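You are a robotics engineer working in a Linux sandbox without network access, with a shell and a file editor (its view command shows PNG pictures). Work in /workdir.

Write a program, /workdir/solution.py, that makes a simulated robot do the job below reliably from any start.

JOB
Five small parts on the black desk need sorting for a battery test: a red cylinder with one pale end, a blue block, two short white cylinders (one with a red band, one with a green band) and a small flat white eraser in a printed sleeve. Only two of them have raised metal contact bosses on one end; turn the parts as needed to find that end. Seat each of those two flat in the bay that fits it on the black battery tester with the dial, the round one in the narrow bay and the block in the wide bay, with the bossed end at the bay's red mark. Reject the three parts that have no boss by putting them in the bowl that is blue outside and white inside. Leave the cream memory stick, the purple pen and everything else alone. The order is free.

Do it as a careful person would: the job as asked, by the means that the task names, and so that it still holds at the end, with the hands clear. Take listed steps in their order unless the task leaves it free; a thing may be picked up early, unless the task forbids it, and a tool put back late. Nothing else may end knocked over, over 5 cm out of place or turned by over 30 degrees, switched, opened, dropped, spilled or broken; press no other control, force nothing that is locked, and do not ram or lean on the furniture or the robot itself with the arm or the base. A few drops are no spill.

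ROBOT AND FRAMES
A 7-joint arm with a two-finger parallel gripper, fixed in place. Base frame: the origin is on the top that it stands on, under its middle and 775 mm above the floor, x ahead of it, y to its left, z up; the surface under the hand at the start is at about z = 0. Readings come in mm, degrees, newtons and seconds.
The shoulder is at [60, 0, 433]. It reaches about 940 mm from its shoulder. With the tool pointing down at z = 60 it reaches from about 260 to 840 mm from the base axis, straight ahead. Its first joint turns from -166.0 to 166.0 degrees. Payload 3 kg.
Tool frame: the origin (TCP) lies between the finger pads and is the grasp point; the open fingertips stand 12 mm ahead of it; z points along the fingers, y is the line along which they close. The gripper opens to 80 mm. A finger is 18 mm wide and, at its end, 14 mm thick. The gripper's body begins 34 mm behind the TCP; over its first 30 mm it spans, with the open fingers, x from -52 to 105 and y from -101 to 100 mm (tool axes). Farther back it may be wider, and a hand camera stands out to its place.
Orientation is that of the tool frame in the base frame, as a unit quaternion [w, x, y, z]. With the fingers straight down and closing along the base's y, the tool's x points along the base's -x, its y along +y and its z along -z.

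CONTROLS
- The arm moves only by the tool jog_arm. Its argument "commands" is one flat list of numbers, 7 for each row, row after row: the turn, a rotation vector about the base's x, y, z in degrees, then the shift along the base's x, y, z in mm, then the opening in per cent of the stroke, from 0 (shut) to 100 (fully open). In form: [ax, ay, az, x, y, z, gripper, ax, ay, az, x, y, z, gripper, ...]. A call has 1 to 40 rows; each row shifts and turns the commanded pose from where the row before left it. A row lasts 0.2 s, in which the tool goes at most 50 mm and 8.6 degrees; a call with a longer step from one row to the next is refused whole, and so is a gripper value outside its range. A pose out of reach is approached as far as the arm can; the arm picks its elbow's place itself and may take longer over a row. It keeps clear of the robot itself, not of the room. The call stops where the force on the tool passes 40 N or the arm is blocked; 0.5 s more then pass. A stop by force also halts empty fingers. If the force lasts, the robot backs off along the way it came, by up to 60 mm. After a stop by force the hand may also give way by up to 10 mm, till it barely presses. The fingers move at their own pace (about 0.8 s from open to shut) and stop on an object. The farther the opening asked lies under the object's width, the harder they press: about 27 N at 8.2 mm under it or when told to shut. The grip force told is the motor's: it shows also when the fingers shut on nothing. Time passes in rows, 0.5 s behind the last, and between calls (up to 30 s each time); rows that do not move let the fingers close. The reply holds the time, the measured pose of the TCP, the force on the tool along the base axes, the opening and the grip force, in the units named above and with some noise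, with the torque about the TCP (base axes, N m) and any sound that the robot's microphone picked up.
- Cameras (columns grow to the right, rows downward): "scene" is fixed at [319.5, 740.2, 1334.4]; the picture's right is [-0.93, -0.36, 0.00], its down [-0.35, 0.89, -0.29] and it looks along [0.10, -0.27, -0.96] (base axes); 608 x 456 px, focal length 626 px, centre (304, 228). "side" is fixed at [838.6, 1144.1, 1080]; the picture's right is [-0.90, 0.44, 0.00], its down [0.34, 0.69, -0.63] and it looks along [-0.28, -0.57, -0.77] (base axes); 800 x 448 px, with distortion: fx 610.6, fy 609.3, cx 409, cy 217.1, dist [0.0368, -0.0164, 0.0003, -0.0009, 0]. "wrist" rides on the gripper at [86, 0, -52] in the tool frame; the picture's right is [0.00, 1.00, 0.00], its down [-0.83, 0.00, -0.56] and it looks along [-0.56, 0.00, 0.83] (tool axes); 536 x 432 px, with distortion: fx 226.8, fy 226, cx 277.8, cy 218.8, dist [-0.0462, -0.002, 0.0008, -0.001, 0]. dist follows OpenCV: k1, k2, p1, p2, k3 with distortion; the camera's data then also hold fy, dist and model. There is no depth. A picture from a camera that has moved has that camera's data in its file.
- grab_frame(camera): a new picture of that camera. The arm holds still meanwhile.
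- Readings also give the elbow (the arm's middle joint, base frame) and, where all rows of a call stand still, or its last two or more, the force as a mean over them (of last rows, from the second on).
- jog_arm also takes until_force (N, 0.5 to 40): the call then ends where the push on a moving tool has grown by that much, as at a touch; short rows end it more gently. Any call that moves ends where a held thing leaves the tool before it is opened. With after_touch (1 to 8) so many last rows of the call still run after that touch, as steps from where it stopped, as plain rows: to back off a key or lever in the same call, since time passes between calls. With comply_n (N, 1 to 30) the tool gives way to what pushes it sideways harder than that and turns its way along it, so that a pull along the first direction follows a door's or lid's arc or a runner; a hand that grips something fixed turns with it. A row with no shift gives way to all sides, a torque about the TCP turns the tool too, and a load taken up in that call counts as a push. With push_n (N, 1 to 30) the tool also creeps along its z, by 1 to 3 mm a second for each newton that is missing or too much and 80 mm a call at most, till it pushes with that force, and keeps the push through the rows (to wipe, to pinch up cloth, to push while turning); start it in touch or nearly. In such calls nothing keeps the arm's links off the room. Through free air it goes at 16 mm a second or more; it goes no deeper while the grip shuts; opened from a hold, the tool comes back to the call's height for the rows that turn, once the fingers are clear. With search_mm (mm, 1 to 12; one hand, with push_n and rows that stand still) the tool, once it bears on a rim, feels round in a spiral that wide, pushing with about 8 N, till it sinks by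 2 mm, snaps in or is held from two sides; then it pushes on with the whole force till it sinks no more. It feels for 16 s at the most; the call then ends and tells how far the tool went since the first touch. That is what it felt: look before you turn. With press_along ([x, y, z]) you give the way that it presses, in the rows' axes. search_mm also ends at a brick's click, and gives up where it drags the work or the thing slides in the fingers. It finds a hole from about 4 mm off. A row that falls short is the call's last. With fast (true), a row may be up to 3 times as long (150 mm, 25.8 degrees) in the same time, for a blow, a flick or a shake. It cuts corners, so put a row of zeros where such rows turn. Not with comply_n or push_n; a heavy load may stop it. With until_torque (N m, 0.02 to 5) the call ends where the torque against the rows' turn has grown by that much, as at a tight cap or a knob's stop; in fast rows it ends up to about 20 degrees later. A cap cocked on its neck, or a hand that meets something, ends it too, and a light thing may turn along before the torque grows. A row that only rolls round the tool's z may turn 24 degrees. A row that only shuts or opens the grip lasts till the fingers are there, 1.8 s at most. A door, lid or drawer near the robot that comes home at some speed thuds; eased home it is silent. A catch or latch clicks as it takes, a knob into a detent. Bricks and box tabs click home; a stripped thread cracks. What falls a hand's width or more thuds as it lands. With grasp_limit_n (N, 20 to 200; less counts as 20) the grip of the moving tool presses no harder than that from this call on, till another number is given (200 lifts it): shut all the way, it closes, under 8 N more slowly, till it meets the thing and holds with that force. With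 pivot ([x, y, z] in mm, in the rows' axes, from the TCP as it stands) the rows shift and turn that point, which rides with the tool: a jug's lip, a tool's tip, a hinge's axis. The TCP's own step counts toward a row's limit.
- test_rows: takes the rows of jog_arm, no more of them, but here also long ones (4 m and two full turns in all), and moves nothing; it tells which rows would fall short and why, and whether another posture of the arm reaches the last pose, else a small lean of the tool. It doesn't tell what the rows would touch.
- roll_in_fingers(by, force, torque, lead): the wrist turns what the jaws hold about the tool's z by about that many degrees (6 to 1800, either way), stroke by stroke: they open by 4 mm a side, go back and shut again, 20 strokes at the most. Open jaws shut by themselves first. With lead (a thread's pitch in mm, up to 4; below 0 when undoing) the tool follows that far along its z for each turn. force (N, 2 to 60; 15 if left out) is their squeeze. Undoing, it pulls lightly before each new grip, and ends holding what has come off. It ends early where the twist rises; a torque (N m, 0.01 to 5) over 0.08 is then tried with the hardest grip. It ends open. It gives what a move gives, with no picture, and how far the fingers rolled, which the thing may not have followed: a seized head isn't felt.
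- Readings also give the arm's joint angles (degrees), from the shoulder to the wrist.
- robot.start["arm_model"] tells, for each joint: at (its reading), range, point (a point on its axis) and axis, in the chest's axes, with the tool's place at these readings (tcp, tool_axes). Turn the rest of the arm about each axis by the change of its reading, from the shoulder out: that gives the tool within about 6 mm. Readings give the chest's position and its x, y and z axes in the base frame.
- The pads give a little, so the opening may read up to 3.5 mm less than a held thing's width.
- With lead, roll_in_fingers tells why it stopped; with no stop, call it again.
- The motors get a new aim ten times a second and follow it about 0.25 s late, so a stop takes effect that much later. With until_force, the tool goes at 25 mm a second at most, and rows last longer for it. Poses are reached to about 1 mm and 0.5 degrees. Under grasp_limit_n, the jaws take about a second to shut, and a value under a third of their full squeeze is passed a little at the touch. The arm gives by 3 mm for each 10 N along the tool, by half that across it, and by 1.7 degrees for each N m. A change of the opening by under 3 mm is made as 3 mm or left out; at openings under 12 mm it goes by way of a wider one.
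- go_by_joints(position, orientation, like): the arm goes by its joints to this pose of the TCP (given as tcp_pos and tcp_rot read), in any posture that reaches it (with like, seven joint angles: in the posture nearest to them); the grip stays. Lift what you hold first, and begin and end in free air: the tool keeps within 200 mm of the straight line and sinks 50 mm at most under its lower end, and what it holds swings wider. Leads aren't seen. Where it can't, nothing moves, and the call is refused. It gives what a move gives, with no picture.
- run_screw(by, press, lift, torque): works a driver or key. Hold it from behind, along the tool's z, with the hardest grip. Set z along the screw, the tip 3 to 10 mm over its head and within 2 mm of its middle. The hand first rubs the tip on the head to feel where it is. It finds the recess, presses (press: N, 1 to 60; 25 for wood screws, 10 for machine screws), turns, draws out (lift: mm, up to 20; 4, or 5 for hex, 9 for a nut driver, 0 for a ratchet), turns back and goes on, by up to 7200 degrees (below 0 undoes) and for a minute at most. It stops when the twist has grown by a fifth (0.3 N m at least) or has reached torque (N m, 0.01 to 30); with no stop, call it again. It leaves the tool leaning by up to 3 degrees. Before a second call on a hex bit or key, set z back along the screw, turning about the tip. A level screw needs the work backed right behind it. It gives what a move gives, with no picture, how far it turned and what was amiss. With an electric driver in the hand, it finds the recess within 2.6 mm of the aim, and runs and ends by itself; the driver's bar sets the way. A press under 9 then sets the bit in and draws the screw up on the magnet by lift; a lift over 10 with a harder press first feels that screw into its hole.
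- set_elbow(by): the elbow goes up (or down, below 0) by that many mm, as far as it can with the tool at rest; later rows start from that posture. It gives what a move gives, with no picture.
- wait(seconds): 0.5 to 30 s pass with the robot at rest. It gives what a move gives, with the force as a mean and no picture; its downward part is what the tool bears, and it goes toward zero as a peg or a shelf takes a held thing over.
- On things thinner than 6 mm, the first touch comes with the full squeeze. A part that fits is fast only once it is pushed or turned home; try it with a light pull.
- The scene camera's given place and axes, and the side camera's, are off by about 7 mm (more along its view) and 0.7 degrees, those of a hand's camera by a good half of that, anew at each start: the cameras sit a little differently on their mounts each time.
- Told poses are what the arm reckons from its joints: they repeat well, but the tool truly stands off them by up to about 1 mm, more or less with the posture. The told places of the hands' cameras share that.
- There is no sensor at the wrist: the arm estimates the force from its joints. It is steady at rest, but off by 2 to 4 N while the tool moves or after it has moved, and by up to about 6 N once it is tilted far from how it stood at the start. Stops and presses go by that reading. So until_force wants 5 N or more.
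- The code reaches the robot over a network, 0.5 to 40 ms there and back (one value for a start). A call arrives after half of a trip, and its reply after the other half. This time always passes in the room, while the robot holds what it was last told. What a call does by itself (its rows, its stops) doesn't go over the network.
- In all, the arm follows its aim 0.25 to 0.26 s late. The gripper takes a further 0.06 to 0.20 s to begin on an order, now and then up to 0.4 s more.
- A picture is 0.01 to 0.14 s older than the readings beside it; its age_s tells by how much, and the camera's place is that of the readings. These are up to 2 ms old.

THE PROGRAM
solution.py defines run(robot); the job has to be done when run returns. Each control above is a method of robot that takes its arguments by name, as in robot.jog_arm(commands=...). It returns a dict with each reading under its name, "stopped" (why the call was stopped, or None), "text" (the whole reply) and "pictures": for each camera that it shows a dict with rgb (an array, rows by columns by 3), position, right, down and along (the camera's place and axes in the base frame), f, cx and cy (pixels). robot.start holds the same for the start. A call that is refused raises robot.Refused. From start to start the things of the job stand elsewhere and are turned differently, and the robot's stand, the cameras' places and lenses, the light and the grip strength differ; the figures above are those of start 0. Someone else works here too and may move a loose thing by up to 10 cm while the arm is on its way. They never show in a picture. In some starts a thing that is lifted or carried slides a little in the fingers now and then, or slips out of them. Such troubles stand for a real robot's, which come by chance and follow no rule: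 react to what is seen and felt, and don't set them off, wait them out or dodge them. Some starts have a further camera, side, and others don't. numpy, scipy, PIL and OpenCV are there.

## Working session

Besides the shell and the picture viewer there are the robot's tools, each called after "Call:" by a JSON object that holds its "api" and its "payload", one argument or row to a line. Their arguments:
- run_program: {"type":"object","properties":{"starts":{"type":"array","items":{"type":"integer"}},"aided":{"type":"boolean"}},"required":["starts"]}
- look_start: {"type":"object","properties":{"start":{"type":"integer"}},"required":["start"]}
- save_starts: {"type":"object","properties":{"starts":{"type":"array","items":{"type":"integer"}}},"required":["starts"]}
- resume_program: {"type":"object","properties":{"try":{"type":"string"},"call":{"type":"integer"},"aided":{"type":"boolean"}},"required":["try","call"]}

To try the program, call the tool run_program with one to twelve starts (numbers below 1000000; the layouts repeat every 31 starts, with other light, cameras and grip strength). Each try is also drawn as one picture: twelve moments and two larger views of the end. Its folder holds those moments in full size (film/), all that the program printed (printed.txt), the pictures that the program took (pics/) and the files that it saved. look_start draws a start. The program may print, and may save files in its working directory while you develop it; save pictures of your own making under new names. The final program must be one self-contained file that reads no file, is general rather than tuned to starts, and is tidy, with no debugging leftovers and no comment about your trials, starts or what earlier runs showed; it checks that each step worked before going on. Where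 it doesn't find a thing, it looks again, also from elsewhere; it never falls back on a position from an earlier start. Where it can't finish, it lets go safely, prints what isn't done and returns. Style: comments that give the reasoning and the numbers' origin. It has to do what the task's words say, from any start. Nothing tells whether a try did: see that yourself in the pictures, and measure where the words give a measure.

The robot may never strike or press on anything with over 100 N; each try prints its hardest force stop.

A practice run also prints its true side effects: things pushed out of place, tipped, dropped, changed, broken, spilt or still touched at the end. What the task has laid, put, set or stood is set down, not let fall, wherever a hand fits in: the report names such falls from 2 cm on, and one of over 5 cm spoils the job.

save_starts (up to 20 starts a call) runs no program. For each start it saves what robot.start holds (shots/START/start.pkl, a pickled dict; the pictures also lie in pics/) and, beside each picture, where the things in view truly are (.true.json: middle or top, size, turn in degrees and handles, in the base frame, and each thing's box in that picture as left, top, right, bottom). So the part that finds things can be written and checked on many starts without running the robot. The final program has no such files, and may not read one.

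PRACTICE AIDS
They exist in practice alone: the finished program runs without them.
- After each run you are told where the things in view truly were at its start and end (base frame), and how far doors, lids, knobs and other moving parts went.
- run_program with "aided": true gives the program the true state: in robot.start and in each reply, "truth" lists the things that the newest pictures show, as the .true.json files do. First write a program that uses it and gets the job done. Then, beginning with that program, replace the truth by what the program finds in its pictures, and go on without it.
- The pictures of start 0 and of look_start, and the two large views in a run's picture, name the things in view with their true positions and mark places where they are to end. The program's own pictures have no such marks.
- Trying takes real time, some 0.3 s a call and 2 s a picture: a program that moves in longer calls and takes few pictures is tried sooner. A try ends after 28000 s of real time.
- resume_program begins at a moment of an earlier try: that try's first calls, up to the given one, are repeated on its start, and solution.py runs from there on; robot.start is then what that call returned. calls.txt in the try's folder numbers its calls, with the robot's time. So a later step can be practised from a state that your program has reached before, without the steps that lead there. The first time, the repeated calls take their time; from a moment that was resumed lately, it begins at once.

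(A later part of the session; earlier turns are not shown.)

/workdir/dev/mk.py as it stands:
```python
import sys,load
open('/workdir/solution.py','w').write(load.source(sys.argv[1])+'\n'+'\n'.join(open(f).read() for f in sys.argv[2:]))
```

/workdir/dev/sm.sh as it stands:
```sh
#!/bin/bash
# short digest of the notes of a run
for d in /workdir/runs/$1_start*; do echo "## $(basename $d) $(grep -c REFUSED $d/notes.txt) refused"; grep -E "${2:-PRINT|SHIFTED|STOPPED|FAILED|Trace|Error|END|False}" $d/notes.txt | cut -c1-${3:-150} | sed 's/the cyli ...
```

Call:
{"api": "run_program", "payload": {
  "starts": [402,403,404],
  "aided": true
}}

```text
start 402: the program ran to its end; ended at 228 s after 140 calls; force stops 0; side effects: none; picture: runs/053_start402/film.png
truly, at the start (base frame, mm): aa cell middle [314.0, 353.0, 7.0], turned 25.0 degrees; tester cell bay top [222.0, 231.0, 37.0], turned -135.0 degrees; nine volt battery middle [354.0, 252.0, 9.0], turned 65.0 degrees; tester nine volt bay top [171.0, 180.0, 37.0], turned -135.0 degrees; cartridge fuse middle [382.0, 325.0, 5.0], turned -135.0 degrees; cereal bowl middle [417.0, 446.0, 34.0], turned -135.0 degrees; cartridge fuse middle [230.0, 340.0, 5.0], turned -115.0 degrees; eraser middle [590.0, 67.0, 4.0], turned 102.0 degrees; computer power button middle [390.0, 6.0, 239.0], slid to -0.0 (shut 0.0, open 3.0); sticky note middle [484.0, 118.0, 70.0], turned -135.0 degrees; sticky note middle [428.0, 62.0, 69.0], turned -135.0 degrees; pen middle [441.0, 248.0, 5.0], turned -129.0 degrees; sticky note middle [552.0, 185.0, 62.0], turned -135.0 degrees; battery tester middle [212.0, 184.0, 23.0], turned -135.0 degrees; battery tester button middle [215.0, 113.0, 38.0], slid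 to -0.0 (shut 0.0, open 3.0); white charging cord middle [521.0, 247.0, 2.0]
truly, at the end (base frame, mm): aa cell middle [220.0, 231.0, 46.0], turned -135.0 degrees; tester cell bay top [222.0, 231.0, 37.0], turned -135.0 degrees; nine volt battery middle [173.0, 180.0, 48.0], turned -135.0 degrees; tester nine volt bay top [171.0, 180.0, 37.0], turned -135.0 degrees; cartridge fuse middle [382.0, 325.0, 5.0], turned -135.0 degrees; cereal bowl middle [417.0, 446.0, 34.0], turned -135.0 degrees; cartridge fuse middle [230.0, 340.0, 5.0], turned -115.0 degrees; eraser middle [590.0, 67.0, 4.0], turned 102.0 degrees; headphones middle [624.0, 497.0, 44.0], turned 177.0 degrees; pen middle [441.0, 248.0, 5.0], turned -129.0 degrees; white charging cord middle [521.0, 247.0, 2.0]; middle desk drawer middle [463.0, 409.0, -89.0], slid to 0.0 (shut 0.0, open 312.0); sticky note middle [552.0, 185.0, 62.0], turned -135.0 degrees; sticky note middle [672.0, 306.0, 62.0], turned -135.0 degrees; sticky note middle [484.0, 118.0, 70.0], turned -135.0 degrees; battery tester middle [212.0, 184.0, 23.0], turned -135.0 degrees
truly, parts that move: computer power button slides from 0 (shut) to 3 (open) mm: -0 at the start, -0 to -0 on the way, -0 at the end; battery tester button slides from 0 (shut) to 3 (open) mm: -0 at the start, -0 to -0 on the way, -0 at the end; camera record button slides from 0 (shut) to 3 (open) mm: -0 at the start, -0 to -0 on the way, -0 at the end; battery tester needle turns from 0 (shut) to 76 (open) degrees: -0 at the start, -0 to -0 on the way, -0 at the end; middle desk drawer slides from 0 (shut) to 312 (open) mm: 0 at the start, 0 to 0 on the way, 0 at the end

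start 403: the program ran to its end; ended at 188 s after 113 calls; force stops 0; side effects: none; picture: runs/053_start403/film.png
truly, at the start (base frame, mm): aa cell middle [526.0, 565.0, 7.0], turned 25.0 degrees; tester cell bay top [434.0, 443.0, 37.0], turned -135.0 degrees; nine volt battery middle [566.0, 464.0, 9.0], turned 65.0 degrees; tester nine volt bay top [383.0, 392.0, 37.0], turned -135.0 degrees; cartridge fuse middle [595.0, 537.0, 5.0], turned -135.0 degrees; cereal bowl middle [629.0, 658.0, 34.0], turned -135.0 degrees; cartridge fuse middle [442.0, 553.0, 5.0], turned -115.0 degrees; eraser middle [562.0, 221.0, 4.0], turned -99.0 degrees; battery tester button middle [427.0, 325.0, 38.0], slid to -0.0 (shut 0.0, open 3.0); battery tester middle [424.0, 396.0, 23.0], turned -135.0 degrees
truly, at the end (base frame, mm): aa cell middle [436.0, 441.0, 46.0], turned -135.0 degrees; tester cell bay top [434.0, 443.0, 37.0], turned -135.0 degrees; nine volt battery middle [382.0, 394.0, 48.0], turned -134.0 degrees; tester nine volt bay top [383.0, 392.0, 37.0], turned -135.0 degrees; cartridge fuse middle [595.0, 537.0, 5.0], turned -135.0 degrees; cereal bowl middle [629.0, 658.0, 34.0], turned -135.0 degrees; cartridge fuse middle [442.0, 553.0, 5.0], turned -115.0 degrees; eraser middle [562.0, 221.0, 4.0], turned -99.0 degrees; battery tester middle [424.0, 396.0, 23.0], turned -135.0 degrees; battery tester button middle [427.0, 325.0, 38.0], slid to -0.0 (shut 0.0, open 3.0); pen middle [653.0, 460.0, 5.0], turned -129.0 degrees; sticky note middle [696.0, 330.0, 70.0], turned -135.0 degrees; sticky note middle [641.0, 274.0, 69.0], turned -135.0 degrees; white charging cord middle [733.0, 459.0, 2.0]; sticky note middle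 [764.0, 397.0, 62.0], turned -135.0 degrees; pocket camera middle [456.0, 194.0, 21.0], turned -129.0 degrees
truly, parts that move: battery tester button slides from 0 (shut) to 3 (open) mm: -0 at the start, -0 to -0 on the way, -0 at the end; right desk drawer slides from 0 (shut) to 312 (open) mm: 0 at the start, 0 to 0 on the way, 0 at the end; camera record button slides from 0 (shut) to 3 (open) mm: -0 at the start, -0 to -0 on the way, -0 at the end; battery tester needle turns from 0 (shut) to 76 (open) degrees: -0 at the start, -0 to -0 on the way, -0 at the end; middle desk drawer slides from 0 (shut) to 312 (open) mm: 0 at the start, 0 to 0 on the way, 0 at the end

start 404: the program ran to its end; ended at 264 s after 179 calls; force stops 0; side effects: none; picture: runs/053_start404/film.png
truly, at the start (base frame, mm): aa cell middle [353.0, -314.0, 7.0], turned -65.0 degrees; tester cell bay top [231.0, -222.0, 37.0], turned 135.0 degrees; nine volt battery middle [251.0, -354.0, 9.0], turned -25.0 degrees; tester nine volt bay top [180.0, -171.0, 37.0], turned 135.0 degrees; cartridge fuse middle [325.0, -383.0, 5.0], turned 135.0 degrees; cereal bowl middle [445.0, -417.0, 34.0], turned 135.0 degrees; cartridge fuse middle [340.0, -230.0, 5.0], turned 155.0 degrees; eraser middle [86.0, -347.0, 4.0], turned 173.0 degrees
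truly, at the end (base frame, mm): aa cell middle [231.0, -222.0, 46.0], turned 134.0 degrees; tester cell bay top [231.0, -222.0, 37.0], turned 135.0 degrees; nine volt battery middle [179.0, -173.0, 48.0], turned 136.0 degrees; tester nine volt bay top [180.0, -171.0, 37.0], turned 135.0 degrees; cartridge fuse middle [325.0, -383.0, 5.0], turned 135.0 degrees; cereal bowl middle [445.0, -417.0, 34.0], turned 135.0 degrees; cartridge fuse middle [340.0, -230.0, 5.0], turned 155.0 degrees; eraser middle [86.0, -347.0, 4.0], turned 173.0 degrees; headphones middle [497.0, -624.0, 44.0], turned 87.0 degrees; pen middle [248.0, -441.0, 5.0], turned 141.0 degrees; white charging cord middle [246.0, -521.0, 2.0]; middle desk drawer middle [408.0, -463.0, -89.0], slid to 0.0 (shut 0.0, open 312.0); sticky note middle [306.0, -672.0, 62.0], turned 135.0 degrees; sticky note middle [185.0, -552.0, 62.0], turned 135.0 degrees; sticky note middle [117.0, -484.0, 70.0], turned 135.0 degrees; sticky note middle [378.0, -745.0, 62.0], turned 135.0 degrees
truly, parts that move: computer power button slides from 0 (shut) to 3 (open) mm: -0 at the start, -0 to -0 on the way, -0 at the end; battery tester button slides from 0 (shut) to 3 (open) mm: -0 at the start, -0 to -0 on the way, -0 at the end; camera record button slides from 0 (shut) to 3 (open) mm: -0 at the start, -0 to -0 on the way, -0 at the end; battery tester needle turns from 0 (shut) to 76 (open) degrees: -0 at the start, -0 to -0 on the way, -0 at the end; middle desk drawer slides from 0 (shut) to 312 (open) mm: 0 at the start, 0 to 0 on the way, 0 at the end; right desk drawer slides from 0 (shut) to 312 (open) mm: 0 at the start, 0 to 0 on the way, 0 at the end
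```

```bash
cd /workdir; dev/sm.sh 053 "PRINT|SHIFTED|FAILED|Trace|Error|END|is_seated|pick x|missing|find_slide" 150
```

```text
## 053_start402 0 refused
[29|64s] pick x [-26.   -0.7] gap 25 width 12.6
[32|71s] find_slide #12 -0.4 -> err [-0.4 -0.3  0.3] -3deg tilt 80
[42|82s] is_seated False ends [ 0.9 -0.1  1.5  0.4 -0.4  8.4] true (([ 1.4, -0.1, 10. ]), 4, 82, [37.0, 62.0])
[46|87s] is_seated False ends [ 1.  -0.1  1.8  0.5 -0.6  8.6] true (([ 1.4, -0.1, 10. ]), 4, 82, [37.0, 62.0])
[55|105s] pick x [0.1 0.8] gap 34 width 12.6
[57|107s] find_slide #18 -0.2 -> err [-0.7  0.4  1.9] 0deg tilt 89
[61|111s] jog missing 2.3
[65|115s] find_slide #19 -2.1 -> err [-1.2 -0.4 -0.9] -4deg tilt 79
[68|118s] jog missing 1.6
[75|125s] is_seated False ends [ 6.2 -0.9  1.3  5.5 -1.2  9.3] true (([ 7.1, -0.1, 11. ]), 4, 81, [37.0, 63.0])
[79|130s] is_seated False ends [ 6.5 -1.2  2.1  5.9 -1.3  9.5] true (([ 7.1, -0.1, 11. ]), 4, 81, [37.0, 63.0])
[87|145s] pick x [-0.   0.2] gap 31 width 12.6
[89|147s] find_slide #25 -0.0 -> err [-0.2 -0.1  2.4] -0deg tilt 90
[99|157s] is_seated True ends [1.1 0.4 1.4 1.1 0.  1.4] true (([1.4, 1.4, 7. ]), 0, 90, [37.0, 55.0])
[110|182s] pick x [ 2.3 -2.2] gap 25 width 24.9
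[115|194s] find_slide #30 -0.6 -> err [ 0.3 -0.2 -0.2] -0deg tilt 90
[119|198s] jog missing 4.9
[123|204s] find_slide #31 -0.6 -> err [ 0.5 -0.1  0.3] 0deg tilt 90
[133|217s] is_seated True ends [-1.3 -1.5  0.8 -1.3 -1.7  0. ] true (([-1.4, -1.4,  9. ]), 0, 90, [39.0, 56.0])
[137|223s] is_seated True ends [ 1.1  0.1  2.5  1.1 -0.1  1.6] true (([1.4, 1.4, 7. ]), 0, 90, [37.0, 55.0])
[140|228s] END cpu 87
## 053_start403 0 refused
[28|62s] pick x [-26.3   3. ] gap 25 width 12.7
[32|70s] find_slide #12 2.6 -> err [ 5.   0.4 -0.7] 0deg tilt 89
[36|75s] jog missing 3.6
[37|75s] jog missing 3.4
[40|78s] find_slide #13 3.7 -> err [ 6.1 -0.5 -0.9] 0deg tilt 95
[44|82s] jog missing 3.2
[45|83s] jog missing 3.4
[48|86s] find_slide #14 3.2 -> err [ 6.  -0.2 -0.9] 0deg tilt 95
[51|89s] jog missing 2.2
[58|97s] is_seated False ends [-6.1  0.3  9.5 -6.8  0.6  1.3] true (([-7.1,  1.4, 11. ]), 0, 99, [39.0, 60.0])
[62|104s] is_seated False ends [-6.1  0.3  8.9 -6.8  0.2  1. ] true (([-7.1,  1.4, 11. ]), 0, 99, [39.0, 60.0])
[70|119s] pick x [0.1 0.6] gap 40 width 12.7
[72|120s] find_slide #20 -0.4 -> err [3.4 0.2 1. ] 0deg tilt 89
[82|132s] is_seated True ends [-3.2 -0.4  1.9 -3.2 -0.3  1.5] true (([-2.8, -0.1,  7. ]), 0, 90, [39.0, 53.0])
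[93|158s] pick x [1.6 8.4] gap 25 width 25.4
[97|167s] find_slide #25 1.7 -> err [ 3.6  0.3 -0. ] -0deg tilt 91
[107|178s] is_seated True ends [ 2.2 -0.6  0.8  2.2 -0.1  0.9] true (([ 2.1, -0.6,  9. ]), 1, 90, [39.0, 56.0])
[111|183s] is_seated True ends [-3.8 -0.2  2.1 -3.8 -0.2  1.8] true (([-2.8, -0.1,  7. ]), 0, 90, [39.0, 53.0])
[113|188s] END cpu 72
## 053_start404 2 refused
[33|69s] pick x [-21.8  -0.9] gap 25 width 12.5
[39|83s] find_slide #12 -2.2 -> err [ 2.2 -0.4 -0.2] -1deg tilt 89
[43|88s] jog missing 3.3
[47|92s] find_slide #13 -3.2 -> err [-0.8  0.   1.1] -0deg tilt 82
[51|96s] jog missing 3.3
[55|100s] find_slide #14 -3.4 -> err [-1.2 -0.5  0.7] -0deg tilt 82
[59|104s] jog missing 3.5
[63|108s] find_slide #15 -3.4 -> err [-0.2 -0.1  0.5] -0deg tilt 81
[67|112s] jog missing 3.3
[74|119s] is_seated False ends [ 4.6  0.2 -0.1  4.   0.3  7.6] true (([ 5.7, -0.1, 11. ]), 0, 81, [39.0, 60.0])
[78|125s] is_seated False ends [ 4.8 -0.   1.1  4.3  0.3  8.1] true (([ 5.7, -0.1, 11. ]), 0, 81, [39.0, 60.0])
[86|140s] pick x [0.  0.1] gap 40 width 12.5
[88|142s] find_slide #21 -1.2 -> err [-1.3 -0.1  1.1] -1deg tilt 88
[92|146s] jog missing 2.6
[96|150s] find_slide #22 -3.9 -> err [-4.9 -0.1  0.1] 0deg tilt 82
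[100|154s] jog missing 2.7
[104|158s] find_slide #23 -4.0 -> err [-5.   0.  -0.5] 0deg tilt 82
[107|162s] jog missing 2.7
[109|165s] jog missing 2.6
[114|170s] is_seated False ends [ 4.7 -0.1  0.7  4.1 -0.2  7.9] true (([ 5.7, -0.1, 11. ]), -1, 81, [39.0, 60.0])
[118|175s] is_seated False ends [ 4.9  0.   0.6  4.3 -0.   7.9] true (([ 5.7, -0.1, 11. ]), -1, 81, [39.0, 60.0])
[126|189s] pick x [ 0. -0.] gap 40 width 12.5
[128|191s] find_slide #29 -1.4 -> err [-1.1 -0.3  0.8] 1deg tilt 89
[138|202s] is_seated True ends [-0.9  0.1  0.8 -0.9  0.1  1.4] true (([-0. , -0.1,  7. ]), -1, 90, [39.0, 53.0])
[148|223s] pick x [-0.3  1. ] gap 25 width 25.1
[152|236s] find_slide #34 -0.1 -> err [-0.2 -0.4 -0.4] -1deg tilt 90
[156|240s] jog missing 4.3
[160|244s] find_slide #35 -0.2 -> err [-0.3 -0.  -0.2] -0deg tilt 90
[170|254s] is_seated True ends [-1.7 -1.3  0.  -1.7 -0.6  0.2] true (([-2.1, -0.6,  9. ]), 1, 90, [39.0, 56.0])
[174|260s] is_seated True ends [-0.8 -0.   0.7 -0.8 -0.   1. ] true (([-0. , -0.1,  7. ]), -1, 90, [39.0, 53.0])
[177|264s] END cpu 90
```

```bash
cd /workdir/dev; python3 mk.py 99; cd ..; cp solution.py dev/clean_054.py; wc solution.py; python3 -m py_compile solution.py && echo ok; awk 'length>120' solution.py | wc -l; grep -nEi "truth|DEV|trial|run [0-9]|start [0-9]|layout|open\(|pickle|TODO|debug" solution.py; python3 -m pyflakes solution.py 2>&1 | head; sed -n 1,60p solution.py
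```

```text
  2112  14540 109705 solution.py
ok
0
369:            trials = way[-1] + np.linspace(0, 45, 5)[:, None, None] * steps / JOINT_REACH
370:            trials = np.clip(trials, JOINT_LOW + 2, JOINT_HIGH - 2)
371:            gains = np.diff(space.clearance(trials.reshape(-1, 7)).reshape(5, -1), axis=0)
376:        way.append(trials[-1, np.argmax(score)])
469:        trial = mutate(x, spread)
470:        new = rate_hand(trial)
471:        x[new > score], score = trial[new > score], np.maximum(new, score)
python3.13: No module named pyflakes
"""Sort five small parts: the two with bosses into the battery tester, the rest into the bowl.

The bosses are on the pale end of the red cylinder (a cell) and on one end of the blue block (a
battery). The two banded cylinders (fuses) and the eraser have none.

1. The furniture is placed from the pictures, so that the whole arm can be planned round it.
2. The tester's marks, seen from four sides, give its pose and calibrate the hand's camera.
3. A part is found by drawing its shape as the camera would see it. The shapes include the
   bosses, so the best match also tells the bossed end. Just before the grasp it is seen again.
4. Bowl and tester are looked at again before a part is let go, as somebody may have moved them,
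   and afterwards a picture has to show the part in the bowl, or flat in its bay.

A step that fails raises Trouble: what is held is set down, and the part is looked for anew.
"""

from collections import namedtuple
from copy import copy
from itertools import chain as one_after_another

import cv2
import numpy as np
from numpy.linalg import inv, norm
from scipy.optimize import least_squares
from scipy.spatial.transform import Rotation


# ======================================================================================
# Geometry. Lengths are mm, angles degrees; a pose is a 4 x 4 matrix in the base frame.
# ======================================================================================

def sin(angle):
    return np.sin(np.radians(angle))


def cos(angle):
    return np.cos(np.radians(angle))


def shift(x=0.0, y=0.0, z=0.0):
    """A translation; arrays give a stack of them, here and in `turn`."""
    x, y, z = np.broadcast_arrays(x, y, z)
    T = np.tile(np.eye(4), x.shape + (1, 1))
    T[..., :3, 3] = np.stack([x, y, z], -1)
    return T


def turn(axis, angle):
    angle = np.radians(angle)
    i, j = {'x': (1, 2), 'y': (2, 0), 'z': (0, 1)}[axis]
    T = np.tile(np.eye(4), np.shape(angle) + (1, 1))
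    T[..., i, i] = T[..., j, j] = np.cos(angle)
    T[..., j, i], T[..., i, j] = np.sin(angle), -np.sin(angle)
    return T


def level(x, y, yaw, z=0.0):
    return shift(x, y, z) @ turn('z', yaw)


def hand_down(yaw, pitch=0.0, roll=0.0):
```

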